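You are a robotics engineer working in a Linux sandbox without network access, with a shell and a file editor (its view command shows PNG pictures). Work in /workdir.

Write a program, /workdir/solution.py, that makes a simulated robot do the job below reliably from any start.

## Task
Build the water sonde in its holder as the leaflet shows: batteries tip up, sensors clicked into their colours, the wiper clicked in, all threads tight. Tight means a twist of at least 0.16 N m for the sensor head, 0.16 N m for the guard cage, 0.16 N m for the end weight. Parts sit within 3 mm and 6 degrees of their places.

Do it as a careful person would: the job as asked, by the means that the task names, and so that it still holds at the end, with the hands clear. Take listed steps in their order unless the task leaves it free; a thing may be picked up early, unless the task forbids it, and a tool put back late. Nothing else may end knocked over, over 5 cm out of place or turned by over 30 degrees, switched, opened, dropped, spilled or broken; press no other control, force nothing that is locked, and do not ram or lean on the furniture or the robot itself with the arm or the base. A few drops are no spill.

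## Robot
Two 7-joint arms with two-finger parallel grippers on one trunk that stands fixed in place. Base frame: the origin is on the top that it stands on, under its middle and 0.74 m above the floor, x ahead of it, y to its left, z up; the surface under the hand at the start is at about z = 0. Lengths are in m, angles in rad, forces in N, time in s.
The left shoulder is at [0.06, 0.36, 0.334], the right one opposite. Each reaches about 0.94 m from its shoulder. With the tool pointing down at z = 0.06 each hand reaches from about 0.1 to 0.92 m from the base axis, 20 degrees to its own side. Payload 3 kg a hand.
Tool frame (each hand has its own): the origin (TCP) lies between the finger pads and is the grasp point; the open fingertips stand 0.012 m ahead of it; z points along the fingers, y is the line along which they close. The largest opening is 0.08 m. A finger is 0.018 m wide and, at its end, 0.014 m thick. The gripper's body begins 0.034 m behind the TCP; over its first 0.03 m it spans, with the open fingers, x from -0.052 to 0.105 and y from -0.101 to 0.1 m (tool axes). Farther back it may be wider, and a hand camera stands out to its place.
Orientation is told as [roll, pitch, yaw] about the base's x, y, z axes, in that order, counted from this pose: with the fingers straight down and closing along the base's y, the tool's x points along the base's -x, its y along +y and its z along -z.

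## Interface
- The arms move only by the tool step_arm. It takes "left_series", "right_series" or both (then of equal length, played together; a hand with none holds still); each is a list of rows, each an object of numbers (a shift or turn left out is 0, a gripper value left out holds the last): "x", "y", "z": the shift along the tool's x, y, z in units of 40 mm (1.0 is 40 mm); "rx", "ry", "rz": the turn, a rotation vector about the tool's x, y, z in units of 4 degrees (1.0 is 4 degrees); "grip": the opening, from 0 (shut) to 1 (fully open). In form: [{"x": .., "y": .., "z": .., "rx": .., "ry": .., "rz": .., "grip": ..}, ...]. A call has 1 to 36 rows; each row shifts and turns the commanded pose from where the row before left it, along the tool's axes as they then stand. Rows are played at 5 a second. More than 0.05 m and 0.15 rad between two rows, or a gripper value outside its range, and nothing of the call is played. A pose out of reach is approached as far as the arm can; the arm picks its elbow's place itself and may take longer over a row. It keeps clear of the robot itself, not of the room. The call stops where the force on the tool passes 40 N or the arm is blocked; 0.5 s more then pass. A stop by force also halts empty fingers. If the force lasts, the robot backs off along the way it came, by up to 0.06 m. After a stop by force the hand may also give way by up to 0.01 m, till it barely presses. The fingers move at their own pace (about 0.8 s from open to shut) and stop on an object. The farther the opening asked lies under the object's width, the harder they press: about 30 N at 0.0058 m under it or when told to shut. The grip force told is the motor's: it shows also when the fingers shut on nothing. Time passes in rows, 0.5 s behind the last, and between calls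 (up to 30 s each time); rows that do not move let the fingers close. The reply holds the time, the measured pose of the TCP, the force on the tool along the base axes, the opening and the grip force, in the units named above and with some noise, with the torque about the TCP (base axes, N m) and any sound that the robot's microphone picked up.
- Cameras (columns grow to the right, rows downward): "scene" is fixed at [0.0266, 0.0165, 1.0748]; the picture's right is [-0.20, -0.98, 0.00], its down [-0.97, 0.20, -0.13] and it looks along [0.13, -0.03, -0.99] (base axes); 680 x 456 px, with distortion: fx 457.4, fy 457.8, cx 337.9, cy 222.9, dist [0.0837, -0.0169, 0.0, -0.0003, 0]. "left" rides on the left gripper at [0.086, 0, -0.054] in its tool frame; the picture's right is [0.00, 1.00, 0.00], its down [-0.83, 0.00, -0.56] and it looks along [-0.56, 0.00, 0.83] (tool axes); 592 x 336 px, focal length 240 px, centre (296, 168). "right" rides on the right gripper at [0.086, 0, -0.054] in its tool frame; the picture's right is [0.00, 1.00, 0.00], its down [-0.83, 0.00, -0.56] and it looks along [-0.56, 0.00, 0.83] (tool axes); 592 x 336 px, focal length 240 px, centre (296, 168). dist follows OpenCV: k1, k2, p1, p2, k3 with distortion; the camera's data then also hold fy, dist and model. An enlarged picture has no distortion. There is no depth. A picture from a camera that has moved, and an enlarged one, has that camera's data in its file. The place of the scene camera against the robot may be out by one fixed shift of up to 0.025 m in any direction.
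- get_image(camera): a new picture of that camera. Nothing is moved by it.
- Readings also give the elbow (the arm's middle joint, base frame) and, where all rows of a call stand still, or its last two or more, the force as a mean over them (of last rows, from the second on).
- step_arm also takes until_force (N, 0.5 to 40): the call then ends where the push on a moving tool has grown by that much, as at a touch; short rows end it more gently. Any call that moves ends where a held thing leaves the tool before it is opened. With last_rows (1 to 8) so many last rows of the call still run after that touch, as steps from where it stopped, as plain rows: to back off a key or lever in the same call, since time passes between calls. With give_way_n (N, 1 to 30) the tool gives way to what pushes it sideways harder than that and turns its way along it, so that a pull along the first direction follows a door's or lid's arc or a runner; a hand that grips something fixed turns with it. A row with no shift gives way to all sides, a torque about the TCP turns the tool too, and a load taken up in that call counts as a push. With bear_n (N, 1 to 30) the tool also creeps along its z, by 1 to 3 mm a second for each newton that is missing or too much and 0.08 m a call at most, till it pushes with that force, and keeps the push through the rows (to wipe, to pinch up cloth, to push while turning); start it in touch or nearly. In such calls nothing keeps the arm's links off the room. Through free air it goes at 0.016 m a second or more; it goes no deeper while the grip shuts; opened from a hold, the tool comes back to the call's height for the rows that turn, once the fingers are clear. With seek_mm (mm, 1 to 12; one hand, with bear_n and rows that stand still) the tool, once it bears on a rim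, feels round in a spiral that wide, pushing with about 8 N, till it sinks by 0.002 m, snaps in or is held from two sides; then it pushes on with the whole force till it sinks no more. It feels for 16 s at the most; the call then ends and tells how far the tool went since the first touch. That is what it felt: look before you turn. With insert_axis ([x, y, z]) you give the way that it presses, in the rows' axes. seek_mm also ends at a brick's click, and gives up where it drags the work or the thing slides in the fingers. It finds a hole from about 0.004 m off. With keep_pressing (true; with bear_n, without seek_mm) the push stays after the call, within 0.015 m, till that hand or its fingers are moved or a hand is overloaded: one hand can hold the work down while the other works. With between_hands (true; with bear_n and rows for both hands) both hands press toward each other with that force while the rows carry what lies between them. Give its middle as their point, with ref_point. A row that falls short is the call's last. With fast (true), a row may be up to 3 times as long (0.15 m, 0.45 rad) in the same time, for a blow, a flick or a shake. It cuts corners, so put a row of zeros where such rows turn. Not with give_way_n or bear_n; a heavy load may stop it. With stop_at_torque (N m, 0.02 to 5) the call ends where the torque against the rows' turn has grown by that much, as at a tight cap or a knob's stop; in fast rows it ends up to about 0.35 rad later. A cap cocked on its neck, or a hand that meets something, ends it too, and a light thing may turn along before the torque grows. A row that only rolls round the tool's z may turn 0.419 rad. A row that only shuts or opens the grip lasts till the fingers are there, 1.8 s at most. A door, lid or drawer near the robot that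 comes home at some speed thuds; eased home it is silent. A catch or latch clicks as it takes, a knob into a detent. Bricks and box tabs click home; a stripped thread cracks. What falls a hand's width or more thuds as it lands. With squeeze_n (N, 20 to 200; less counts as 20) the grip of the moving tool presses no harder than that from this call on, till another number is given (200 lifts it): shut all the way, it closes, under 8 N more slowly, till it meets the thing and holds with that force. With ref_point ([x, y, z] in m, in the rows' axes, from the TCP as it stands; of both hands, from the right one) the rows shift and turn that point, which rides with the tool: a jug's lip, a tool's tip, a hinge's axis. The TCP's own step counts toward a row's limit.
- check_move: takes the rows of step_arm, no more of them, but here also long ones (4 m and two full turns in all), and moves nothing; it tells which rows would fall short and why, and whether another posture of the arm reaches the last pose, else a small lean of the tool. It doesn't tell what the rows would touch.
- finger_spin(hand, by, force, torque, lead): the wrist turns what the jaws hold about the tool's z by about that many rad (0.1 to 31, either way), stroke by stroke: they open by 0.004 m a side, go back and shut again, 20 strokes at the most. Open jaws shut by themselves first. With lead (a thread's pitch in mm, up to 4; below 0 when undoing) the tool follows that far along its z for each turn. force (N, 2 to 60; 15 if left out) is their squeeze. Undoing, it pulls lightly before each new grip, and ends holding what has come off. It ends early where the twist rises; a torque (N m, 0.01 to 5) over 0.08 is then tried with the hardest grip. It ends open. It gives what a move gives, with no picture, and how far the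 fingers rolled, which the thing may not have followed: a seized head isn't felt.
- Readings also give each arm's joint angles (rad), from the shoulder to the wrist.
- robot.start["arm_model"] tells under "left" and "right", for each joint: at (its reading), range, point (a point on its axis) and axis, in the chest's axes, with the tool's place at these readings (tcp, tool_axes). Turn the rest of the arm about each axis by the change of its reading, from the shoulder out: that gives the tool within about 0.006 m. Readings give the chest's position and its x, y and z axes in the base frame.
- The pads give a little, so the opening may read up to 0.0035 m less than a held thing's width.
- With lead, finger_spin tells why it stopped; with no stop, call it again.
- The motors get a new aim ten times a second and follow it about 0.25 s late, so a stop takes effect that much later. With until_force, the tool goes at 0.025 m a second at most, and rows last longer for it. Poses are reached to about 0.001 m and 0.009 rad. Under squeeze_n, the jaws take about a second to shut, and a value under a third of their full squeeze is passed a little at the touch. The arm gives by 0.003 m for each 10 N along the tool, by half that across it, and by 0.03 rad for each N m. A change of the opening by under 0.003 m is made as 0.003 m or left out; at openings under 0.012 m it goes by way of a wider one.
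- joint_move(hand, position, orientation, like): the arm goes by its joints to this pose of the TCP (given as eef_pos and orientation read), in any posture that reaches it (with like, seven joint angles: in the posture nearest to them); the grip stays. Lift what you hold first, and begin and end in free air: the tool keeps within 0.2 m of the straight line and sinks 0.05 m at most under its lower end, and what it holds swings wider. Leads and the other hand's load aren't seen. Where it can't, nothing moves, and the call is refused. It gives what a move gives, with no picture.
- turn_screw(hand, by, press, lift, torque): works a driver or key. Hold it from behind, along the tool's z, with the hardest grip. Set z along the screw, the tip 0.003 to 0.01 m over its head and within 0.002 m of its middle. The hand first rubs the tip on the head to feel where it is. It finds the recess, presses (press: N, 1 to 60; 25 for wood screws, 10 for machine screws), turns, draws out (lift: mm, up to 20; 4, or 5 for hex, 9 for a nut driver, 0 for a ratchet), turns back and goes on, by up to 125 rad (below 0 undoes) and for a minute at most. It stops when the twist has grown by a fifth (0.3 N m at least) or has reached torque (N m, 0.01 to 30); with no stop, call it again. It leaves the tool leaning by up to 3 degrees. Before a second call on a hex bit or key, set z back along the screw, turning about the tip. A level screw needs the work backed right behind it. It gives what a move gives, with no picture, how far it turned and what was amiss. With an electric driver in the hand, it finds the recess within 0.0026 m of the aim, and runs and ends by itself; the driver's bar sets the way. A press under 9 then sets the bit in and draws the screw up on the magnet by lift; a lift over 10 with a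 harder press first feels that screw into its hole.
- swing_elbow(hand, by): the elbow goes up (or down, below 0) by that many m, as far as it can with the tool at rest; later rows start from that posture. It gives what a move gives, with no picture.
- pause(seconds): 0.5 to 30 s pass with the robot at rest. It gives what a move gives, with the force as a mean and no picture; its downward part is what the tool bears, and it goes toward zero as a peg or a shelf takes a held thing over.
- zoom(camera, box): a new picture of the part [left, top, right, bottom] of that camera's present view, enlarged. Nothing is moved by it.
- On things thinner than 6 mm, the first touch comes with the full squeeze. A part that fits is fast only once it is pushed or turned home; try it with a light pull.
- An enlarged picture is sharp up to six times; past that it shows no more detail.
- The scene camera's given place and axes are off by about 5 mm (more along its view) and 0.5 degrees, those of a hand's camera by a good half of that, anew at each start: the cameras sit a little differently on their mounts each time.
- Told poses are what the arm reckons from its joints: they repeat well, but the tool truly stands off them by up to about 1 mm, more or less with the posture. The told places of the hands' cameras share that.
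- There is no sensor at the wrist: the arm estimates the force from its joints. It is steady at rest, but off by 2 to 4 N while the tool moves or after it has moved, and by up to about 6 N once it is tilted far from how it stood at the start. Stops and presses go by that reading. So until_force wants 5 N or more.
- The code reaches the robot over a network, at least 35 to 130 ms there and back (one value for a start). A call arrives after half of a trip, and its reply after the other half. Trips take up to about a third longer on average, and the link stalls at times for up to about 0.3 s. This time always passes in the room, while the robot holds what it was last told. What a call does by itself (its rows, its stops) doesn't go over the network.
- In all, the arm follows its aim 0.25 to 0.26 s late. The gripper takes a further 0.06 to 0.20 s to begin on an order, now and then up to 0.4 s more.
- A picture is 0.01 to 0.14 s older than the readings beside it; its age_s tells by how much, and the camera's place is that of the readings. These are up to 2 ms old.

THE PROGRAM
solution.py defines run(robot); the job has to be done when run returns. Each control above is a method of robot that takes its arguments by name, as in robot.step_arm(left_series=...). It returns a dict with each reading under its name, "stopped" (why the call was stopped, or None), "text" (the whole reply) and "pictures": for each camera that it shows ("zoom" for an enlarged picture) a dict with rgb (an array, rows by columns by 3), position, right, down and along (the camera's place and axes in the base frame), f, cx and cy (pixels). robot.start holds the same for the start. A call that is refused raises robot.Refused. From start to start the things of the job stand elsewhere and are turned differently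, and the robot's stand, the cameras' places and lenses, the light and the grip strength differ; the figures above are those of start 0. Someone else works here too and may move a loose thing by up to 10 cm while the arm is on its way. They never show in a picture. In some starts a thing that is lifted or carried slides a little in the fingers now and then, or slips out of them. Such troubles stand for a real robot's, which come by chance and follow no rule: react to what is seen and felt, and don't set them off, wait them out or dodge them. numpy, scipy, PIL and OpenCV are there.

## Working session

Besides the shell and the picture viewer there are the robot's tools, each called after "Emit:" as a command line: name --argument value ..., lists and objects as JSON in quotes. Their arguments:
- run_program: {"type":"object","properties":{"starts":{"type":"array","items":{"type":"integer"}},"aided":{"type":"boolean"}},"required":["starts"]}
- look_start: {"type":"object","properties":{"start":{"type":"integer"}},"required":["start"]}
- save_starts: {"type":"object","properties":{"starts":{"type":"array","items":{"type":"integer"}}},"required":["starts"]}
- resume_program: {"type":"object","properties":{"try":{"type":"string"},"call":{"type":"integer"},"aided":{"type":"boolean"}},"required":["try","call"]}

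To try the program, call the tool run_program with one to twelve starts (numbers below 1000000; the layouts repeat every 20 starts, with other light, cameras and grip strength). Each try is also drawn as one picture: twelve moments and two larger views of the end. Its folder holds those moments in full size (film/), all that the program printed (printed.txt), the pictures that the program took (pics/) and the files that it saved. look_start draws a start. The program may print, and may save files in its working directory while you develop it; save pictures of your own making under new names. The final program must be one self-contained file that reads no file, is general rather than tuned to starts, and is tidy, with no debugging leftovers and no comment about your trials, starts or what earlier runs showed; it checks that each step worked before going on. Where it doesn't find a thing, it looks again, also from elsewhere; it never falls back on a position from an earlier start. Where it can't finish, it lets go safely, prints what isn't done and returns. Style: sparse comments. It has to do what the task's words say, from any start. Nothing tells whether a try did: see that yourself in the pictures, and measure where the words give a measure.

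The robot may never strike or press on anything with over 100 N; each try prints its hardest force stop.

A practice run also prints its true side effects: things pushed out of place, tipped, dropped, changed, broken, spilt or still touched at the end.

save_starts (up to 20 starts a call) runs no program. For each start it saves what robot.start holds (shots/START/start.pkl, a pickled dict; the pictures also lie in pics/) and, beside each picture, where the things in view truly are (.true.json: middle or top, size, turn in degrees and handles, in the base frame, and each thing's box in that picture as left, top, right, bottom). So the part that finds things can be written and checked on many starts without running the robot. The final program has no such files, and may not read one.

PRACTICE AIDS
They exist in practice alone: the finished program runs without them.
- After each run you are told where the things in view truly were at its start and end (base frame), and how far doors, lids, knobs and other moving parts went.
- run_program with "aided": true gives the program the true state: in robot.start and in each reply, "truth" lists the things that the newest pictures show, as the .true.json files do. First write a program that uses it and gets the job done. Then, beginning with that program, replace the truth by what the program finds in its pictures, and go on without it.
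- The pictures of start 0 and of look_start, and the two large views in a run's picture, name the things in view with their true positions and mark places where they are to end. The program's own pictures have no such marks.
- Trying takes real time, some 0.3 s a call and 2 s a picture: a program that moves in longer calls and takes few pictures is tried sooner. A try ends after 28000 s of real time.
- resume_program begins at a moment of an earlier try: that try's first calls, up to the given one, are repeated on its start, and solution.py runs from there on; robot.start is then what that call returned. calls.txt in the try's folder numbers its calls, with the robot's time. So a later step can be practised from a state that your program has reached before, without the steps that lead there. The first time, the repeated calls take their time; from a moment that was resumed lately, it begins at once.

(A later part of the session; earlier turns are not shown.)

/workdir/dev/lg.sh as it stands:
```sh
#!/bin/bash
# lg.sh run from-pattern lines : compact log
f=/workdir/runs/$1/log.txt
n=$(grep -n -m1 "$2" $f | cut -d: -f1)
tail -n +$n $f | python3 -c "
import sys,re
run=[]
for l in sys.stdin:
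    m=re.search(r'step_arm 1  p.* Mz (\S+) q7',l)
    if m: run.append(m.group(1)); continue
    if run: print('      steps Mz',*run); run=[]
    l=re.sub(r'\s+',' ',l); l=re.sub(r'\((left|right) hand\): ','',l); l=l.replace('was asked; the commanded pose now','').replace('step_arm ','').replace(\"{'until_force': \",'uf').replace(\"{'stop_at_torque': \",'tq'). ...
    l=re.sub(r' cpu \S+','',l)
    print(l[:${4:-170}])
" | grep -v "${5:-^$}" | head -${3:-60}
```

Emit:
run_program --starts '[112,113,114,115,116,117,118,119,102,105,106,111]' --aided true

```text
start 112: the program ran to its end; ended at 1154 s after 647 calls; force stops 0; side effects: none; picture: runs/034_start112/film.png
truly, at the start (base frame, m): battery housing middle [0.492, 0.176, 0.037], turned 78.0 degrees; green battery middle [0.494, 0.29, 0.025], turned 137.0 degrees; green battery middle [0.471, 0.114, 0.025], turned -43.0 degrees; green battery middle [0.427, 0.181, 0.025], turned 51.0 degrees; green battery middle [0.464, -0.052, 0.025], turned -173.0 degrees; drying capsule middle [0.324, 0.331, 0.036], turned -113.0 degrees; sensor head middle [0.181, 0.185, 0.029], turned 119.0 degrees; acidity sensor middle [0.341, -0.113, 0.032], turned -90.0 degrees; conductivity sensor middle [0.397, -0.158, 0.036], turned -90.0 degrees; oxygen sensor middle [0.341, -0.158, 0.04], turned -90.0 degrees; turbidity sensor middle [0.397, -0.113, 0.044], turned -90.0 degrees; wiper middle [0.485, -0.249, 0.006], turned -116.0 degrees; guard cage middle [0.267, -0.357, 0.029], turned -122.0 degrees; end weight middle [0.228, -0.21, 0.01], turned -155.0 degrees; sample bottle middle [0.76, -0.37, 0.068], turned -107.0 degrees; leaflet middle [0.669, 0.031, 0.133], turned -95.0 degrees
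truly, at the end (base frame, m): battery housing middle [0.38, 0.05, 0.045], turned 91.0 degrees; green battery middle [0.38, 0.065, 0.073], turned 138.0 degrees; green battery middle [0.364, 0.05, 0.073], turned 140.0 degrees; green battery middle [0.395, 0.051, 0.073], turned -79.0 degrees; sensor head middle [0.38, 0.05, 0.099], turned 105.0 degrees; acidity sensor middle [0.376, 0.066, 0.144], turned -46.0 degrees; conductivity sensor middle [0.364, 0.046, 0.148], turned 30.0 degrees; oxygen sensor middle [0.384, 0.034, 0.152], turned 58.0 degrees; turbidity sensor middle [0.396, 0.054, 0.156], turned -31.0 degrees; wiper middle [0.38, 0.05, 0.164], turned -75.0 degrees; guard cage middle [0.38, 0.05, 0.165], turned -135.0 degrees; end weight middle [0.38, 0.05, 0.218], turned -140.0 degrees
The sonde is built.

start 113: the program ran to its end; ended at 2142 s after 1313 calls; force stops 0; side effects: none; picture: runs/034_start113/film.png
truly, at the start (base frame, m): battery housing middle [0.408, -0.051, 0.037], turned -125.0 degrees; green battery middle [0.155, 0.243, 0.025], turned -85.0 degrees; green battery middle [0.433, 0.088, 0.025], turned 76.0 degrees; green battery middle [0.359, 0.186, 0.025], turned -163.0 degrees; green battery middle [0.158, -0.017, 0.025], turned -143.0 degrees; drying capsule middle [0.256, 0.175, 0.036], turned -87.0 degrees; sensor head middle [0.323, 0.071, 0.029], turned 82.0 degrees; acidity sensor middle [0.142, -0.194, 0.032], turned -70.0 degrees; conductivity sensor middle [0.21, -0.218, 0.036], turned -70.0 degrees; oxygen sensor middle [0.157, -0.237, 0.04], turned -70.0 degrees; turbidity sensor middle [0.195, -0.175, 0.044], turned -70.0 degrees; wiper middle [0.428, -0.186, 0.006], turned 151.0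 degrees; guard cage middle [0.381, -0.349, 0.029], turned -125.0 degrees; end weight middle [0.34, -0.17, 0.01], turned -65.0 degrees; leaflet middle [0.591, 0.033, 0.133], turned -89.0 degrees; sample bottle middle [0.66, -0.47, 0.068], turned -107.0 degrees
truly, at the end (base frame, m): battery housing middle [0.28, -0.05, 0.045], turned -90.0 degrees; sensor head middle [0.28, -0.05, 0.099], turned 91.0 degrees; acidity sensor middle [0.28, -0.034, 0.144], turned -40.0 degrees; conductivity sensor middle [0.263, -0.051, 0.148], turned 37.0 degrees; guard cage middle [0.28, -0.05, 0.165], turned 46.0 degrees; end weight middle [0.277, -0.048, 0.221], turned -60.0 degrees
Trying again: the end weight is not on its thread.
Trying again: no hand can get at the end weight.
Trying again: no hand can get at the end weight.
Trying again: no hand can get at the end weight.
Trying again: no hand can get at the end weight.
Trying again: no hand can get at the end weight.
Trying again: no hand can get at the end weight.
Trying again: no hand can get at the end weight.
Trying again: no hand can get at the end weight.
Trying again: no hand can get at the end weight.
Stopped: the end weight could not be fitted.
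Not done: end weight.

start 114: the program ran to its end; ended at 1171 s after 645 calls; force stops 1, the hardest at 40 N; side effects: none; picture: runs/034_start114/film.png
truly, at the start (base frame, m): battery housing middle [0.5, 0.143, 0.037], turned 9.0 degrees; green battery middle [0.512, 0.203, 0.025], turned 28.0 degrees; green battery middle [0.515, -0.049, 0.025], turned 34.0 degrees; green battery middle [0.177, 0.172, 0.025], turned 117.0 degrees; green battery middle [0.35, 0.432, 0.025], turned 66.0 degrees; drying capsule middle [0.388, 0.229, 0.036], turned -95.0 degrees; sensor head middle [0.377, -0.137, 0.029], turned -128.0 degrees; acidity sensor middle [0.232, -0.186, 0.032], turned -103.0 degrees; conductivity sensor middle [0.276, -0.243, 0.036], turned -103.0 degrees; oxygen sensor middle [0.221, -0.23, 0.04], turned -103.0 degrees; turbidity sensor middle [0.286, -0.199, 0.044], turned -103.0 degrees; wiper middle [0.388, -0.371, 0.006], turned -139.0 degrees; guard cage middle [0.33, 0.158, 0.029], turned 127.0 degrees; end weight middle [0.262, 0.039, 0.01], turned -78.0 degrees; cell block middle [0.392, 0.274, 0.012], turned -95.0 degrees; leaflet middle [0.689, -0.042, 0.133], turned -94.0 degrees
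truly, at the end (base frame, m): battery housing middle [0.38, 0.0, 0.045], turned 1.0 degrees; green battery middle [0.38, 0.016, 0.073], turned 57.0 degrees; green battery middle [0.365, 0.0, 0.073], turned 5.0 degrees; sensor head middle [0.38, 0.0, 0.099], turned -134.0 degrees; acidity sensor middle [0.369, -0.012, 0.144], turned 78.0 degrees; oxygen sensor middle [0.391, 0.012, 0.152], turned -27.0 degrees; turbidity sensor middle [0.368, 0.011, 0.156], turned -13.0 degrees; wiper middle [0.38, 0.0, 0.164], turned -133.0 degrees; guard cage middle [0.38, 0.0, 0.165], turned -43.0 degrees; end weight middle [0.38, 0.0, 0.218], turned -92.0 degrees
The sonde is built.

start 115: the program ran to its end; ended at 1253 s after 688 calls; force stops 0; side effects: none; picture: runs/034_start115/film.png
truly, at the start (base frame, m): battery housing middle [0.462, -0.035, 0.037], turned -106.0 degrees; green battery middle [0.439, 0.135, 0.025], turned 160.0 degrees; green battery middle [0.214, -0.083, 0.025], turned -160.0 degrees; green battery middle [0.272, 0.014, 0.025], turned -141.0 degrees; green battery middle [0.261, -0.032, 0.025], turned 145.0 degrees; drying capsule middle [0.255, 0.117, 0.036], turned -100.0 degrees; sensor head middle [0.141, -0.134, 0.029], turned 142.0 degrees; acidity sensor middle [0.347, -0.29, 0.032], turned -68.0 degrees; conductivity sensor middle [0.415, -0.311, 0.036], turned -68.0 degrees; oxygen sensor middle [0.363, -0.332, 0.04], turned -68.0 degrees; turbidity sensor middle [0.399, -0.27, 0.044], turned -68.0 degrees; wiper middle [0.216, -0.527, 0.006], turned 88.0 degrees; guard cage middle [0.426, -0.15, 0.029], turned 121.0 degrees; end weight middle [0.239, -0.249, 0.01], turned -43.0 degrees; leaflet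 middle [0.615, -0.069, 0.133], turned -91.0 degrees; sensor block middle [0.389, -0.322, 0.015], turned -68.0 degrees
truly, at the end (base frame, m): battery housing middle [0.33, -0.1, 0.045], turned -89.0 degrees; sensor head middle [0.33, -0.1, 0.099], turned -166.0 degrees; acidity sensor middle [0.314, -0.104, 0.144], turned -41.0 degrees; conductivity sensor middle [0.334, -0.116, 0.148], turned 109.0 degrees; oxygen sensor middle [0.346, -0.096, 0.152], turned -40.0 degrees; turbidity sensor middle [0.326, -0.084, 0.156], turned -23.0 degrees; wiper middle [0.33, -0.1, 0.164], turned 15.0 degrees; guard cage middle [0.33, -0.1, 0.165], turned 147.0 degrees; end weight middle [0.33, -0.1, 0.218], turned 60.0 degrees
Trying again: the fingers missed the sensor head.
The sonde is built.

start 116: the program ran to its end; ended at 1214 s after 711 calls; force stops 0; side effects: none; picture: runs/034_start116/film.png
truly, at the start (base frame, m): battery housing middle [0.455, 0.181, 0.037], turned 134.0 degrees; green battery middle [0.264, 0.23, 0.025], turned 24.0 degrees; green battery middle [0.277, 0.086, 0.025], turned 117.0 degrees; green battery middle [0.29, 0.309, 0.025], turned -74.0 degrees; green battery middle [0.383, 0.182, 0.025], turned 173.0 degrees; drying capsule middle [0.388, 0.28, 0.036], turned -90.0 degrees; sensor head middle [0.225, 0.011, 0.029], turned -64.0 degrees; acidity sensor middle [0.428, -0.22, 0.032], turned -95.0 degrees; conductivity sensor middle [0.48, -0.269, 0.036], turned -95.0 degrees; oxygen sensor middle [0.424, -0.265, 0.04], turned -95.0 degrees; turbidity sensor middle [0.484, -0.225, 0.044], turned -95.0 degrees; wiper middle [0.304, -0.238, 0.006], turned 88.0 degrees; guard cage middle [0.46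, -0.02, 0.029], turned -160.0 degrees; end weight middle [0.349, -0.14, 0.01], turned 64.0 degrees; sensor block middle [0.452, -0.267, 0.015], turned -95.0 degrees; leaflet middle [0.688, 0.026, 0.133], turned -89.0 degrees
truly, at the end (base frame, m): battery housing middle [0.38, 0.05, 0.045], turned 91.0 degrees; sensor head middle [0.38, 0.05, 0.099], turned -119.0 degrees; acidity sensor middle [0.372, 0.035, 0.144], turned -63.0 degrees; conductivity sensor middle [0.395, 0.042, 0.148], turned 72.0 degrees; oxygen sensor middle [0.388, 0.064, 0.152], turned -18.0 degrees; turbidity sensor middle [0.366, 0.058, 0.156], turned -67.0 degrees; wiper middle [0.38, 0.05, 0.164], turned -114.0 degrees; guard cage middle [0.38, 0.05, 0.165], turned -59.0 degrees; end weight middle [0.38, 0.05, 0.218], turned 94.0 degrees
Trying again: the fingers missed the sensor head.
Trying again: something is in the way of the wiper.
Trying again: something is in the way of the wiper.
Trying again: the wiper is not where it was.
The sonde is built.

start 117: the program ran to its end; ended at 811 s after 470 calls; force stops 0; side effects: none; picture: runs/034_start117/film.png
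truly, at the start (base frame, m): battery housing middle [0.495, 0.216, 0.037], turned -106.0 degrees; green battery middle [0.277, 0.24, 0.025], turned 157.0 degrees; green battery middle [0.29, 0.327, 0.025], turned -5.0 degrees; green battery middle [0.314, 0.158, 0.025], turned 38.0 degrees; green battery middle [0.4, 0.415, 0.025], turned 147.0 degrees; drying capsule middle [0.374, 0.231, 0.036], turned -96.0 degrees; sensor head middle [0.233, 0.143, 0.029], turned -111.0 degrees; acidity sensor middle [0.387, -0.195, 0.032], turned -70.0 degrees; conductivity sensor middle [0.455, -0.218, 0.036], turned -70.0 degrees; oxygen sensor middle [0.403, -0.237, 0.04], turned -70.0 degrees; turbidity sensor middle [0.44, -0.176, 0.044], turned -70.0 degrees; wiper middle [0.529, -0.045, 0.006], turned -161.0 degrees; guard cage middle [0.119, -0.097, 0.029], turned 111.0 degrees; end weight middle [0.536, -0.373, 0.01], turned 28.0 degrees; cell block middle [0.378, 0.276, 0.012], turned -96.0 degrees; leaflet middle [0.692, 0.02, 0.133], turned -92.0 degrees
truly, at the end (base frame, m): battery housing middle [0.38, 0.05, 0.045], turned -179.0 degrees; sensor head middle [0.38, 0.05, 0.099], turned -164.0 degrees; acidity sensor middle [0.364, 0.045, 0.144], turned -38.0 degrees; conductivity sensor middle [0.385, 0.034, 0.148], turned 110.0 degrees; oxygen sensor middle [0.396, 0.054, 0.152], turned -24.0 degrees; turbidity sensor middle [0.376, 0.066, 0.156], turned -24.0 degrees; wiper middle [0.529, -0.045, 0.006], turned -161.0 degrees; guard cage middle [0.119, -0.097, 0.029], turned 111.0 degrees; end weight middle [0.536, -0.373, 0.01], turned 28.0 degrees
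Trying again: no hand can get at the wiper.
Trying again: no hand can get at the wiper.
Trying again: no hand can get at the wiper.
Trying again: no hand can get at the wiper.
Trying again: no hand can get at the wiper.
Trying again: no hand can get at the wiper.
Trying again: no hand can get at the wiper.
Trying again: no hand can get at the wiper.
Trying again: no hand can get at the wiper.
Trying again: no hand can get at the wiper.
Stopped: the wiper could not be fitted.
Not done: wiper, guard cage, end weight.

start 118: the program ran to its end; ended at 1125 s after 605 calls; force stops 0; side effects: none; picture: runs/034_start118/film.png
truly, at the start (base frame, m): battery housing middle [0.245, -0.063, 0.037], turned 8.0 degrees; green battery middle [0.535, 0.335, 0.025], turned -71.0 degrees; green battery middle [0.491, 0.224, 0.025], turned -33.0 degrees; green battery middle [0.369, 0.146, 0.025], turned 24.0 degrees; green battery middle [0.25, -0.004, 0.025], turned -110.0 degrees; drying capsule middle [0.287, 0.235, 0.036], turned -112.0 degrees; sensor head middle [0.43, 0.228, 0.029], turned -14.0 degrees; acidity sensor middle [0.289, -0.268, 0.032], turned -120.0 degrees; conductivity sensor middle [0.314, -0.335, 0.036], turned -120.0 degrees; oxygen sensor middle [0.266, -0.307, 0.04], turned -120.0 degrees; turbidity sensor middle [0.337, -0.297, 0.044], turned -120.0 degrees; wiper middle [0.453, -0.134, 0.006], turned 74.0 degrees; guard cage middle [0.487, 0.056, 0.029], turned -71.0 degrees; end weight middle [0.315, -0.171, 0.01], turned 34.0 degrees; leaflet middle [0.683, 0.052, 0.133], turned -86.0 degrees; sensor block middle [0.29, -0.321, 0.015], turned -120.0 degrees
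truly, at the end (base frame, m): battery housing middle [0.38, 0.0, 0.045], turned 1.0 degrees; green battery middle [0.395, 0.0, 0.073], turned -159.0 degrees; sensor head middle [0.38, 0.0, 0.099], turned -73.0 degrees; acidity sensor middle [0.385, -0.016, 0.144], turned 167.0 degrees; conductivity sensor middle [0.396, 0.005, 0.148], turned 16.0 degrees; oxygen sensor middle [0.375, 0.016, 0.152], turned -58.0 degrees; turbidity sensor middle [0.364, -0.005, 0.156], turned -28.0 degrees; wiper middle [0.38, 0.0, 0.164], turned -70.0 degrees; guard cage middle [0.38, 0.0, 0.165], turned 48.0 degrees; end weight middle [0.38, 0.0, 0.218], turned 52.0 degrees
The sonde is built.

start 119: the program ran to its end; ended at 1283 s after 672 calls; force stops 0; side effects: none; picture: runs/034_start119/film.png
truly, at the start (base frame, m): battery housing middle [0.489, -0.047, 0.037], turned -116.0 degrees; green battery middle [0.162, 0.29, 0.025], turned 116.0 degrees; green battery middle [0.378, 0.452, 0.025], turned -16.0 degrees; green battery middle [0.435, 0.167, 0.025], turned -23.0 degrees; green battery middle [0.383, 0.144, 0.025], turned -91.0 degrees; drying capsule middle [0.434, 0.286, 0.036], turned -67.0 degrees; sensor head middle [0.252, 0.096, 0.029], turned -10.0 degrees; acidity sensor middle [0.334, -0.114, 0.032], turned -111.0 degrees; conductivity sensor middle [0.37, -0.176, 0.036], turned -111.0 degrees; oxygen sensor middle [0.318, -0.156, 0.04], turned -111.0 degrees; turbidity sensor middle [0.386, -0.134, 0.044], turned -111.0 degrees; wiper middle [0.292, -0.358, 0.006], turned 23.0 degrees; guard cage middle [0.498, 0.079, 0.029], turned -47.0 degrees; end weight middle [0.22, -0.01, 0.01], turned 73.0 degrees; leaflet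 middle [0.683, -0.052, 0.133], turned -93.0 degrees; sample bottle middle [0.76, -0.37, 0.068], turned -107.0 degrees
truly, at the end (base frame, m): battery housing middle [0.38, 0.05, 0.045], turned -91.0 degrees; sensor head middle [0.38, 0.05, 0.099], turned 15.0 degrees; acidity sensor middle [0.396, 0.054, 0.144], turned 84.0 degrees; conductivity sensor middle [0.376, 0.066, 0.148], turned -5.0 degrees; oxygen sensor middle [0.364, 0.046, 0.152], turned -6.0 degrees; turbidity sensor middle [0.384, 0.034, 0.156], turned -96.0 degrees; wiper middle [0.38, 0.05, 0.164], turned 16.0 degrees; guard cage middle [0.38, 0.05, 0.165], turned -160.0 degrees; end weight middle [0.38, 0.05, 0.218], turned 59.0 degrees
Trying again: the guard cage has its plain end down.
The sonde is built.

start 102: the program ran to its end; ended at 1448 s after 756 calls; force stops 0; side effects: none; picture: runs/034_start102/film.png
truly, at the start (base frame, m): battery housing middle [0.409, 0.059, 0.037], turned -65.0 degrees; green battery middle [0.134, 0.111, 0.025], turned 10.0 degrees; green battery middle [0.307, 0.175, 0.025], turned -96.0 degrees; green battery middle [0.34, 0.133, 0.025], turned -35.0 degrees; green battery middle [0.403, 0.159, 0.025], turned 26.0 degrees; drying capsule middle [0.297, 0.32, 0.036], turned -97.0 degrees; sensor head middle [0.106, 0.189, 0.029], turned 84.0 degrees; acidity sensor middle [0.249, -0.183, 0.032], turned -100.0 degrees; conductivity sensor middle [0.296, -0.237, 0.036], turned -100.0 degrees; oxygen sensor middle [0.241, -0.227, 0.04], turned -100.0 degrees; turbidity sensor middle [0.304, -0.193, 0.044], turned -100.0 degrees; wiper middle [0.275, -0.348, 0.006], turned -89.0 degrees; guard cage middle [0.405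, -0.124, 0.029], turned 94.0 degrees; end weight middle [0.108, 0.045, 0.01], turned -169.0 degrees; leaflet middle [0.586, 0.078, 0.133], turned -88.0 degrees; sample bottle middle [0.66, -0.37, 0.068], turned -107.0 degrees
truly, at the end (base frame, m): battery housing middle [0.28, 0.05, 0.045], turned -90.0 degrees; green battery middle [0.265, 0.049, 0.073], turned -12.0 degrees; sensor head middle [0.28, 0.05, 0.099], turned 15.0 degrees; acidity sensor middle [0.296, 0.054, 0.144], turned 65.0 degrees; conductivity sensor middle [0.276, 0.066, 0.148], turned 5.0 degrees; oxygen sensor middle [0.264, 0.045, 0.152], turned 22.0 degrees; turbidity sensor middle [0.284, 0.034, 0.156], turned 19.0 degrees; wiper middle [0.28, 0.05, 0.164], turned -159.0 degrees; guard cage middle [0.28, 0.05, 0.165], turned 162.0 degrees; end weight middle [0.28, 0.05, 0.218], turned -138.0 degrees
Trying again: the battery left the right hand.
Trying again: the guard cage left the right hand.
Trying again: the guard cage has its plain end down.
The sonde is built.

start 105: the program ran to its end; ended at 593 s after 252 calls; force stops 1, the hardest at 40 N; side effects: none; picture: runs/034_start105/film.png
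truly, at the start (base frame, m): battery housing middle [0.364, 0.329, 0.037], turned -157.0 degrees; green battery middle [0.399, 0.557, 0.025], turned 156.0 degrees; green battery middle [0.411, 0.254, 0.025], turned -157.0 degrees; green battery middle [0.482, 0.215, 0.025], turned -100.0 degrees; green battery middle [0.162, 0.495, 0.025], turned -36.0 degrees; drying capsule middle [0.505, 0.406, 0.036], turned -82.0 degrees; sensor head middle [0.312, 0.044, 0.029], turned 70.0 degrees; acidity sensor middle [0.371, -0.045, 0.032], turned -106.0 degrees; conductivity sensor middle [0.412, -0.104, 0.036], turned -106.0 degrees; oxygen sensor middle [0.358, -0.088, 0.04], turned -106.0 degrees; turbidity sensor middle [0.424, -0.06, 0.044], turned -106.0 degrees; wiper middle [0.208, 0.072, 0.006], turned -132.0 degrees; guard cage middle [0.274, -0.293, 0.029], turned 117.0 degrees; end weight middle [0.252, -0.075, 0.01], turned 128.0 degrees; leaflet middle [0.686, 0.044, 0.133], turned -91.0 degrees; cell block middle [0.499, 0.451, 0.012], turned -82.0 degrees
truly, at the end (base frame, m): battery housing middle [0.38, 0.15, 0.045], turned -180.0 degrees; green battery middle [0.381, 0.134, 0.073], turned 6.0 degrees; green battery middle [0.411, 0.254, 0.025], turned -157.0 degrees; green battery middle [0.396, 0.15, 0.073], turned -159.0 degrees; green battery middle [0.162, 0.495, 0.025], turned -36.0 degrees; drying capsule middle [0.38, 0.15, 0.079], turned -171.0 degrees; sensor head middle [0.312, 0.044, 0.029], turned 70.0 degrees; acidity sensor middle [0.371, -0.045, 0.032], turned -106.0 degrees; conductivity sensor middle [0.412, -0.104, 0.036], turned -106.0 degrees; oxygen sensor middle [0.358, -0.088, 0.04], turned -106.0 degrees; turbidity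 sensor middle [0.424, -0.06, 0.044], turned -106.0 degrees; wiper middle [0.208, 0.072, 0.006], turned -132.0 degrees; guard cage middle [0.274, -0.293, 0.029], turned 117.0 degrees; end weight middle [0.252, -0.075, 0.01], turned 128.0 degrees
Trying again: the battery is not where it was.
Trying again: the battery is not where it was.
Trying again: the battery is not where it was.
Trying again: the battery is not where it was.
Trying again: the battery is not where it was.
Trying again: the battery is not where it was.
Trying again: the battery is not where it was.
Trying again: the battery is not where it was.
Trying again: the battery is not where it was.
Trying again: the battery is not where it was.
Stopped: the battery could not be fitted.
Not done: battery, battery, sensor head, red sensor, yellow sensor, green sensor, white sensor, wiper, guard cage, end weight.

start 106: the program ran to its end; ended at 1291 s after 706 calls; force stops 0; side effects: none; picture: runs/034_start106/film.png
truly, at the start (base frame, m): battery housing middle [0.439, 0.156, 0.037], turned -44.0 degrees; green battery middle [0.226, 0.023, 0.025], turned 81.0 degrees; green battery middle [0.17, 0.327, 0.025], turned 172.0 degrees; green battery middle [0.294, 0.107, 0.025], turned 131.0 degrees; green battery middle [0.109, 0.186, 0.025], turned 100.0 degrees; drying capsule middle [0.318, 0.172, 0.036], turned -82.0 degrees; sensor head middle [0.177, -0.04, 0.029], turned 56.0 degrees; acidity sensor middle [0.347, -0.21, 0.032], turned -59.0 degrees; conductivity sensor middle [0.418, -0.22, 0.036], turned -59.0 degrees; oxygen sensor middle [0.37, -0.249, 0.04], turned -59.0 degrees; turbidity sensor middle [0.395, -0.181, 0.044], turned -59.0 degrees; wiper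 middle [0.214, -0.19, 0.006], turned -47.0 degrees; guard cage middle [0.439, 0.036, 0.029], turned -53.0 degrees; end weight middle [0.424, -0.077, 0.01], turned 106.0 degrees; leaflet middle [0.637, 0.011, 0.133], turned -91.0 degrees; sensor block middle [0.394, -0.234, 0.015], turned -59.0 degrees
truly, at the end (base frame, m): battery housing middle [0.33, 0.0, 0.045], turned -89.0 degrees; sensor head middle [0.33, 0.0, 0.099], turned 103.0 degrees; acidity sensor middle [0.326, 0.016, 0.144], turned -31.0 degrees; conductivity sensor middle [0.314, -0.004, 0.148], turned 58.0 degrees; oxygen sensor middle [0.334, -0.016, 0.152], turned 87.0 degrees; turbidity sensor middle [0.346, 0.004, 0.156], turned -16.0 degrees; wiper middle [0.33, 0.0, 0.164], turned 102.0 degrees; guard cage middle [0.33, 0.0, 0.165], turned -2.0 degrees; end weight middle [0.33, 0.0, 0.218], turned 117.0 degrees
Trying again: the guard cage has its plain end down.
The sonde is built.

start 111: the program ran to its end; ended at 1524 s after 890 calls; force stops 0; side effects: none; picture: runs/034_start111/film.png
truly, at the start (base frame, m): battery housing middle [0.196, 0.054, 0.037], turned -114.0 degrees; green battery middle [0.185, 0.177, 0.025], turned -135.0 degrees; green battery middle [0.245, 0.191, 0.025], turned -47.0 degrees; green battery middle [0.584, 0.142, 0.025], turned -50.0 degrees; green battery middle [0.464, 0.149, 0.025], turned -109.0 degrees; drying capsule middle [0.37, 0.135, 0.036], turned -90.0 degrees; sensor head middle [0.261, -0.12, 0.029], turned 153.0 degrees; acidity sensor middle [0.224, -0.355, 0.032], turned -63.0 degrees; conductivity sensor middle [0.295, -0.369, 0.036], turned -63.0 degrees; oxygen sensor middle [0.245,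 -0.395, 0.04], turned -63.0 degrees; turbidity sensor middle [0.274, -0.329, 0.044], turned -63.0 degrees; wiper middle [0.469, -0.358, 0.006], turned -173.0 degrees; guard cage middle [0.508, -0.101, 0.029], turned 70.0 degrees; end weight middle [0.336, -0.25, 0.01], turned 174.0 degrees; leaflet middle [0.682, -0.097, 0.133], turned -91.0 degrees; sample bottle middle [0.76, -0.52, 0.068], turned -107.0 degrees
truly, at the end (base frame, m): battery housing middle [0.38, -0.1, 0.045], turned -180.0 degrees; green battery middle [0.38, -0.085, 0.073], turned -124.0 degrees; green battery middle [0.379, -0.116, 0.073], turned -62.0 degrees; sensor head middle [0.38, -0.1, 0.099], turned 151.0 degrees; acidity sensor middle [0.365, -0.092, 0.144], turned 61.0 degrees; conductivity sensor middle [0.372, -0.115, 0.148], turned 76.0 degrees; oxygen sensor middle [0.394, -0.108, 0.152], turned 103.0 degrees; turbidity sensor middle [0.388, -0.086, 0.156], turned 13.0 degrees; wiper middle [0.38, -0.1, 0.164], turned 148.0 degrees; guard cage middle [0.38, -0.1, 0.165], turned 115.0 degrees; end weight middle [0.38, -0.1, 0.218], turned -142.0 degrees
Trying again: the battery housing does not go in.
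Trying again: the battery housing does not go in.
Trying again: the battery housing does not go in.
Trying again: the battery housing does not go in.
Trying again: the guard cage is not where it was.
The sonde is built.
```

```bash
cd /workdir && for s in 112 113 114 115 116 117 118 119; do cp runs/034_start$s/world.pkl worlds/$((s-100)).pkl; done; bash dev/lg.sh 034_start113 "build end weight" 60 200; echo ------; bash dev/lg.sh 034_start105 "build battery$" 70 200
```

```text
[552 1065s] build end weight 
[552 1065s] plan_pick end weight left end [ 339.6 -170.4 21.5] yaw 120 cost 1.08 q [ 1.1 0.6 0. 1.7 0. 1.2 -3.1](0.0, (0, -22), 0.02) 
[561 1087s] best end weight 0.83 [ 341. -171.9 0. ] up 1 
[561 1087s] fit 73 end weight 0.85 moved [-1.3 1.6 0. ] err [-0.2 -0.3 0. ] tilt 0.0/0 yaw 0/-65 
[569 1101s] held 74 end weight 0.77 0.77 0 hold [ 7.2 -0.1 18.6] d [-0.8 -0.1 -1.3] deg [-0. -1.9 -0. ] err [ 1. -0.8 1.6] tilt 1.8/0 yaw 122/-63 
[569 1101s] fit 74 guard cage 0.68 moved [ 0.4 -0.4 0. ] err [ 0.5 -0.9 1.2] tilt 0.0/0 yaw 137/46 
[572 1104s] held 75 end weight 0.65 0.65 0 hold [ 7.3 -0.2 18.5] d [ 0.1 -0.2 -0. ] deg [-0. -0. -0.] err [ 0.6 -1. 2.2] tilt 0.2/2 yaw 121/-63 
[572 1104s] fit 75 guard cage 0.78 moved [0.2 0.4 0. ] err [ 0.7 -0.5 1.2] tilt 0.0/0 yaw 137/46 
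[576 1109s] l 7 uf8} p [280.7 -50.4 235.6] F [-0.3 0.3 -2.2] Mz 0.14 q7 -3.098 w 0.0573 g 36.0 row 6 TOUCH  l 
[578 1109s] held 76 end weight 0.73 0.73 0 hold [ 6.7 -0.3 18.6] d [-0.5 -0.1 0.1] deg [-0. -1.5 0. ] err [ 1.3 -0.3 2.1] tilt 1.4/0 yaw 121/-63 
[578 1109s] fit 76 guard cage 0.80 moved [0.3 0.6 0. ] err [1. 0.1 1.2] tilt 0.0/0 yaw 137/46 
[580 1112s] l 6 uf8} p [280.6 -49.9 235.8] F [ 0.4 0.3 -2.4] Mz -0.06 q7 -3.089 w 0.0573 g 35.4 row 5 TOUCH  l 
[584 1116s] l 7 uf8} p [281.4 -51.1 235.8] F [-0.6 1.1 -0.6] Mz 0.15 q7 -3.091 w 0.0572 g 35.7 row 5 TOUCH  l 
[587 1119s] l 7 uf8} p [279.3 -48.5 236. ] F [ 0.8 -0.2 -2.7] Mz 0.24 q7 -3.091 w 0.0572 g 36.1 row 5 TOUCH  l 
[590 1123s] l 7 uf8} p [279.8 -50.6 235.7] F [ 0.7 0.9 -1.9] Mz 0.17 q7 -3.094 w 0.0572 g 36.3 row 5 TOUCH  l 
[593 1126s] l 7 uf8} p [281.7 -48.5 236.5] F [ 0. -0.3 -3. ] Mz 0.08 q7 -3.094 w 0.0572 g 35.5 row 5 TOUCH  l 
[597 1130s] l 7 uf8} p [282.8 -53.4 236.5] F [-0.3 0.5 -2.5] Mz -0.06 q7 -3.089 w 0.0572 g 35.6 row 5 TOUCH  l 
[602 1135s] l 7 uf8} p [279.2 -46.2 236. ] F [-0.4 1.5 -3.6] Mz 0.08 q7 -3.093 w 0.0571 g 35.4 row 6 TOUCH  l 
[608 1140s] l 7 uf8} p [283.2 -54.5 236.4] F [ 0. 1.2 -2.5] Mz -0.01 q7 -3.089 w 0.0569 g 34.8 row 4 TOUCH  l 
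[612 1144s] l 7 uf8} p [277.5 -45.7 235.1] F [ 1.3 0.1 -2.4] Mz -0.06 q7 -3.091 w 0.0569 g 34.4 row 7 TOUCH  l 
[614 1147s] screw end weight 
[614 1147s] plan_strokes end weight left end [281. -49.9 230.8] yaw 46 cost 0.60 q [ 1.1 -0.2 -0. 2.4 0. 0.9 1.9] sweep 5.3 
[621 1167s] !! TROUBLE in screw : the end weight is not on its thread 
[623 1171s] search end weight 
[626 1178s] REFUSED joint_move it found no way there; nothing moved [ 421.9 -647.2 627.1] [-0.6 -0.2 -0. 1.5 -0. 1.8 -1.6] 
[631 1188s] best end weight 0.25 [261. -9.1 0. ] up 1 
[634 1192s] best end weight 0.26 [253.9 -92.7 0. ] up 1 
[634 1192s] survey 
[654 1215s] best block 0.88 [253.2 218.8 0. ] up 1 
[654 1215s] best block 0.80 [ 182.7 -230. 0. ] up 1 
[654 1215s] best end weight 0.46 [ 651.1 -628.6 0. ] up 1 
[654 1215s] best end weight 0.46 [ 651.1 -628.6 0. ] up 1 
[674 1248s] best end weight 0.48 [ 137.7 -120.8 0. ] up 1 
[674 1248s] best end weight 0.48 [ 137.7 -120.8 0. ] up 1 
[691 1266s] best end weight 0.51 [ 636.8 -550.4 0. ] up 1 
[691 1266s] best end weight 0.51 [ 636.8 -550.4 0. ] up 1 
[691 1266s] !! TROUBLE in plan_pick : no hand can get at the end weight 
[691 1266s] search end weight 
[694 1274s] best end weight 0.59 [ 636.8 -556. 0. ] up 1 
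[697 1277s] best end weight 0.51 [ 653.8 -636.8 0. ] up 1 
[697 1277s] survey 
[737 1328s] best block 0.96 [253.7 219.2 0. ] up 1 
[737 1328s] best block 0.78 [ 181.7 -229.5 0. ] up 1 
[737 1328s] best end weight 0.48 [140.7 -53.7 0. ] up 1 
[737 1328s] best end weight 0.48 [140.7 -53.7 0. ] up 1 
[754 1352s] best end weight 0.58 [ 646.7 -472.8 0. ] up 1 
[754 1352s] best end weight 0.58 [ 646.7 -472.8 0. ] up 1 
[754 1352s] !! TROUBLE in plan_pick : no hand can get at the end weight 
[754 1352s] search end weight 
[757 1360s] best end weight 0.62 [ 649.6 -475.6 0. ] up 1 
[760 1363s] best end weight 0.51 [ 642.5 -556.3 0. ] up 1 
[760 1363s] survey 
[817 1436s] best block 0.97 [253.6 221.6 0. ] up 1 
[817 1436s] best block 0.69 [ 182.8 -229.8 0. ] up 1 
[817 1436s] best end weight 0.54 [ 636.4 -548.6 0. ] up 1 
[817 1436s] best end weight 0.54 [ 636.4 -548.6 0. ] up 1 
[817 1436s] !! TROUBLE in plan_pick : no hand can get at the end weight 
[817 1436s] search end weight 
[820 1450s] best end weight 0.61 [ 637.8 -555.7 0. ] up 1 
[823 1453s] best end weight 0.50 [ 654.8 -637.9 0. ] up 1 
------
[133 205s] build battery 
[133 205s] plan_pick battery left end [479.4 217.3 48. ] yaw -105 cost 0.51 q [ 0.3 0. 0. 2.6 0. 0.5 -1.5](0.003, (0, 0), 0.02) 
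[137 213s] best battery 0.98 [482.4 213.7 0. ] up 1 
[137 213s] fit 35 green battery 0.90 moved [0.1 0.4 0. ] err [ 0.6 -0.9 0. ] tilt 0.0/0 yaw 0/-100 
[144 226s] held 36 battery 0.84 0.84 0 hold [-3.7 -0.1 47.2] d [-0.7 -0.1 -0.8] deg [ 0.1 -0.9 -0. ] err [-1. -0.6 -0.3] tilt 1.0/1 yaw -165/-159 
[144 226s] fit 36 battery housing 0.77 moved [-0.1 0. 0. ] err [-0.1 -0.2 -0. ] tilt 0.0/0 yaw -0/180 
[147 230s] held 37 battery 0.72 0.72 0 hold [-3.3 -0.4 47. ] d [ 0.4 -0.3 -0.2] deg [0.2 0.4 0. ] err [-0.9 -0.6 -0.4] tilt 0.4/1 yaw -165/-160 
[147 230s] fit 37 battery housing 0.89 moved [-0.2 0.2 0. ] err [-0.3 -0. 0. ] tilt 0.0/0 yaw 0/180 
[150 233s] l 17 uf8} p [398. 149.9 127.2] F [-0.2 0.3 3.3] Mz 0.04 q7 -2.321 w 0.0132 g 34.2 row 6 TOUCH  l 
[152 234s] held 38 battery 0.72 0.72 0 hold [-3. -0.2 47. ] d [0.3 0.1 0.1] deg [-0.1 0.2 0. ] err [-0.8 -0.9 -1. ] tilt 0.2/0 yaw -165/-160 
[152 234s] fit 38 battery housing 0.88 moved [ 0.4 -0.2 0. ] err [ 0.1 -0.2 0. ] tilt 0.0/0 yaw -0/180 
[157 242s] l 17 uf8} p [398.5 150.4 94.8] F [-0.9 0. 2.4] Mz 0.04 q7 -2.334 w 0.0132 g 33.6 row 17 TOUCH  
[163 252s] l 14 uf8} p [399.7 149. 110.9] F [ 0. -0.9 2. ] Mz 0.04 q7 -2.585 w 0.0 g 26.0 row 11 TOUCH  
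[164 253s] touch_top battery high 0.9 
[164 253s] plan_pick battery left end [404. 557.8 48. ] yaw -150 cost 0.75 q [-0.5 -0.1 0. 2.7 0. 0.5 -3.1](0.003, (0, 0), 0.02) 
[164 253s] build battery 
[164 253s] plan_pick battery left end [404. 557.8 48. ] yaw -150 cost 0.75 q [-0.5 -0.1 0. 2.7 0. 0.5 -3.1](0.003, (0, 0), 0.02) 
[168 260s] best battery 0.92 [399.9 557.1 0. ] up 1 
[168 260s] fit 39 green battery 0.91 moved [-0.2 -0.1 0. ] err [ 0.7 -0. 0. ] tilt 0.0/0 yaw 0/156 
[176 279s] held 40 battery 0.62 0.64 2 hold [-3.8 -0.1 46. ] d [-0.8 -0.1 -2. ] deg [ 0.1 -0.7 0. ] err [-0.5 -0.7 0.3] tilt 0.9/1 yaw 60/6 
[176 279s] fit 40 battery housing 0.84 moved [ 0.7 -0.3 0. ] err [ 0.8 -0.5 0. ] tilt 0.0/0 yaw -0/180 
[179 282s] held 41 battery 0.75 0.75 0 hold [-3.9 -0.2 46.5] d [-0.1 -0.1 0.4] deg [ 0.1 -0.2 -0. ] err [0.5 0.1 0.4] tilt 0.4/1 yaw 60/6 
[179 282s] fit 41 battery housing 0.86 moved [-0. 0.3 0. ] err [ 0.8 -0.3 0. ] tilt 0.0/0 yaw -0/180 
[190 304s] l 15 uf8} p [381.6 129.3 110.7] F [-1. -0.6 1.5] Mz -0.07 q7 -0.953 w 0.0 g 24.2 row 13 TOUCH  
[191 305s] touch_top battery high 0.7 
[191 305s] plan_pick battery left end [162.6 491. 48. ] yaw 52 cost 2.37 q [-0.9 -0.2 0. 2.8 0. 1.2 0. ](0.003, (0, 42), 0.02) 
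[191 305s] build battery 
[191 305s] plan_pick battery left end [162.6 491. 48. ] yaw 52 cost 2.37 q [-0.9 -0.2 0. 2.8 0. 1.2 0. ](0.003, (0, 42), 0.02) 
[196 342s] best battery 0.00 
[196 342s] !! TROUBLE in fetch : the battery is not where it was 
[196 342s] search battery 
[199 349s] best battery 0.87 [163.7 494.8 0. ] up 1 
[199 349s] plan_pick battery left end [161.8 492.5 48. ] yaw 52 cost 2.48 q [-0.9 -0.2 0. 2.8 0. 1.2 0. ](0.003, (0, 42), 0.02) 
[202 371s] best battery 0.00 
[202 371s] !! TROUBLE in fetch : the battery is not where it was 
[202 371s] search battery 
[205 378s] best battery 0.84 [164.4 494.8 0. ] up 1 
[205 378s] plan_pick battery left end [162.6 492.5 48. ] yaw 52 cost 2.48 q [-0.9 -0.2 0. 2.8 0. 1.2 0. ](0.003, (0, 42), 0.02) 
[208 399s] best battery 0.00 
[208 399s] !! TROUBLE in fetch : the battery is not where it was 
[208 399s] search battery 
[211 406s] best battery 0.81 [163.7 494.8 0. ] up 1 
[211 406s] plan_pick battery left end [161.8 492.5 48. ] yaw 52 cost 2.48 q [-0.9 -0.2 0. 2.8 0. 1.2 0. ](0.003, (0, 42), 0.02) 
[214 427s] best battery 0.00 
[214 427s] !! TROUBLE in fetch : the battery is not where it was 
[214 427s] search battery 
[217 433s] best battery 0.82 [162.9 494.1 0. ] up 1 
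[217 433s] plan_pick battery left end [161.1 491.7 48. ] yaw 52 cost 2.49 q [-0.9 -0.2 0. 2.8 0. 1.2 0. ](0.003, (0, 42), 0.02) 
[220 455s] best battery 0.00 
[220 455s] !! TROUBLE in fetch : the battery is not where it was 
[220 455s] search battery 
[223 461s] best battery 0.84 [163.7 494.8 0. ] up 1 
[223 461s] plan_pick battery left end [161.8 492.5 48. ] yaw 52 cost 2.48 q [-0.9 -0.2 0. 2.8 0. 1.2 0. ](0.003, (0, 42), 0.02) 
[226 482s] best battery 0.00 
[226 482s] !! TROUBLE in fetch : the battery is not where it was 
[226 482s] search battery 
[229 488s] best battery 0.86 [163.7 494.8 0. ] up 1 
[229 488s] plan_pick battery left end [161.8 492.5 48. ] yaw 52 cost 2.48 q [-0.9 -0.2 0. 2.8 0. 1.2 0. ](0.003, (0, 42), 0.02) 
[232 508s] best battery 0.00 
[232 508s] !! TROUBLE in fetch : the battery is not where it was 
[232 508s] search battery 
[235 515s] best battery 0.83 [163.7 494.8 0. ] up 1 
[235 515s] plan_pick battery left end [161.8 492.5 48. ] yaw 52 cost 2.48 q [-0.9 -0.2 0. 2.8 0. 1.2 0. ](0.003, (0, 42), 0.02) 
[238 535s] best battery 0.00 
[238 535s] !! TROUBLE in fetch : the battery is not where it was 
[238 535s] search battery 
[241 542s] best battery 0.83 [162.9 494.8 0. ] up 1 
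[241 542s] plan_pick battery left end [161.1 492.5 48. ] yaw 52 cost 2.49 q [-0.9 -0.2 -0. 2.8 -0. 1.2 -0. ](0.003, (0, 42), 0.02) 
[244 562s] best battery 0.00 
[244 562s] !! TROUBLE in fetch : the battery is not where it was 
```

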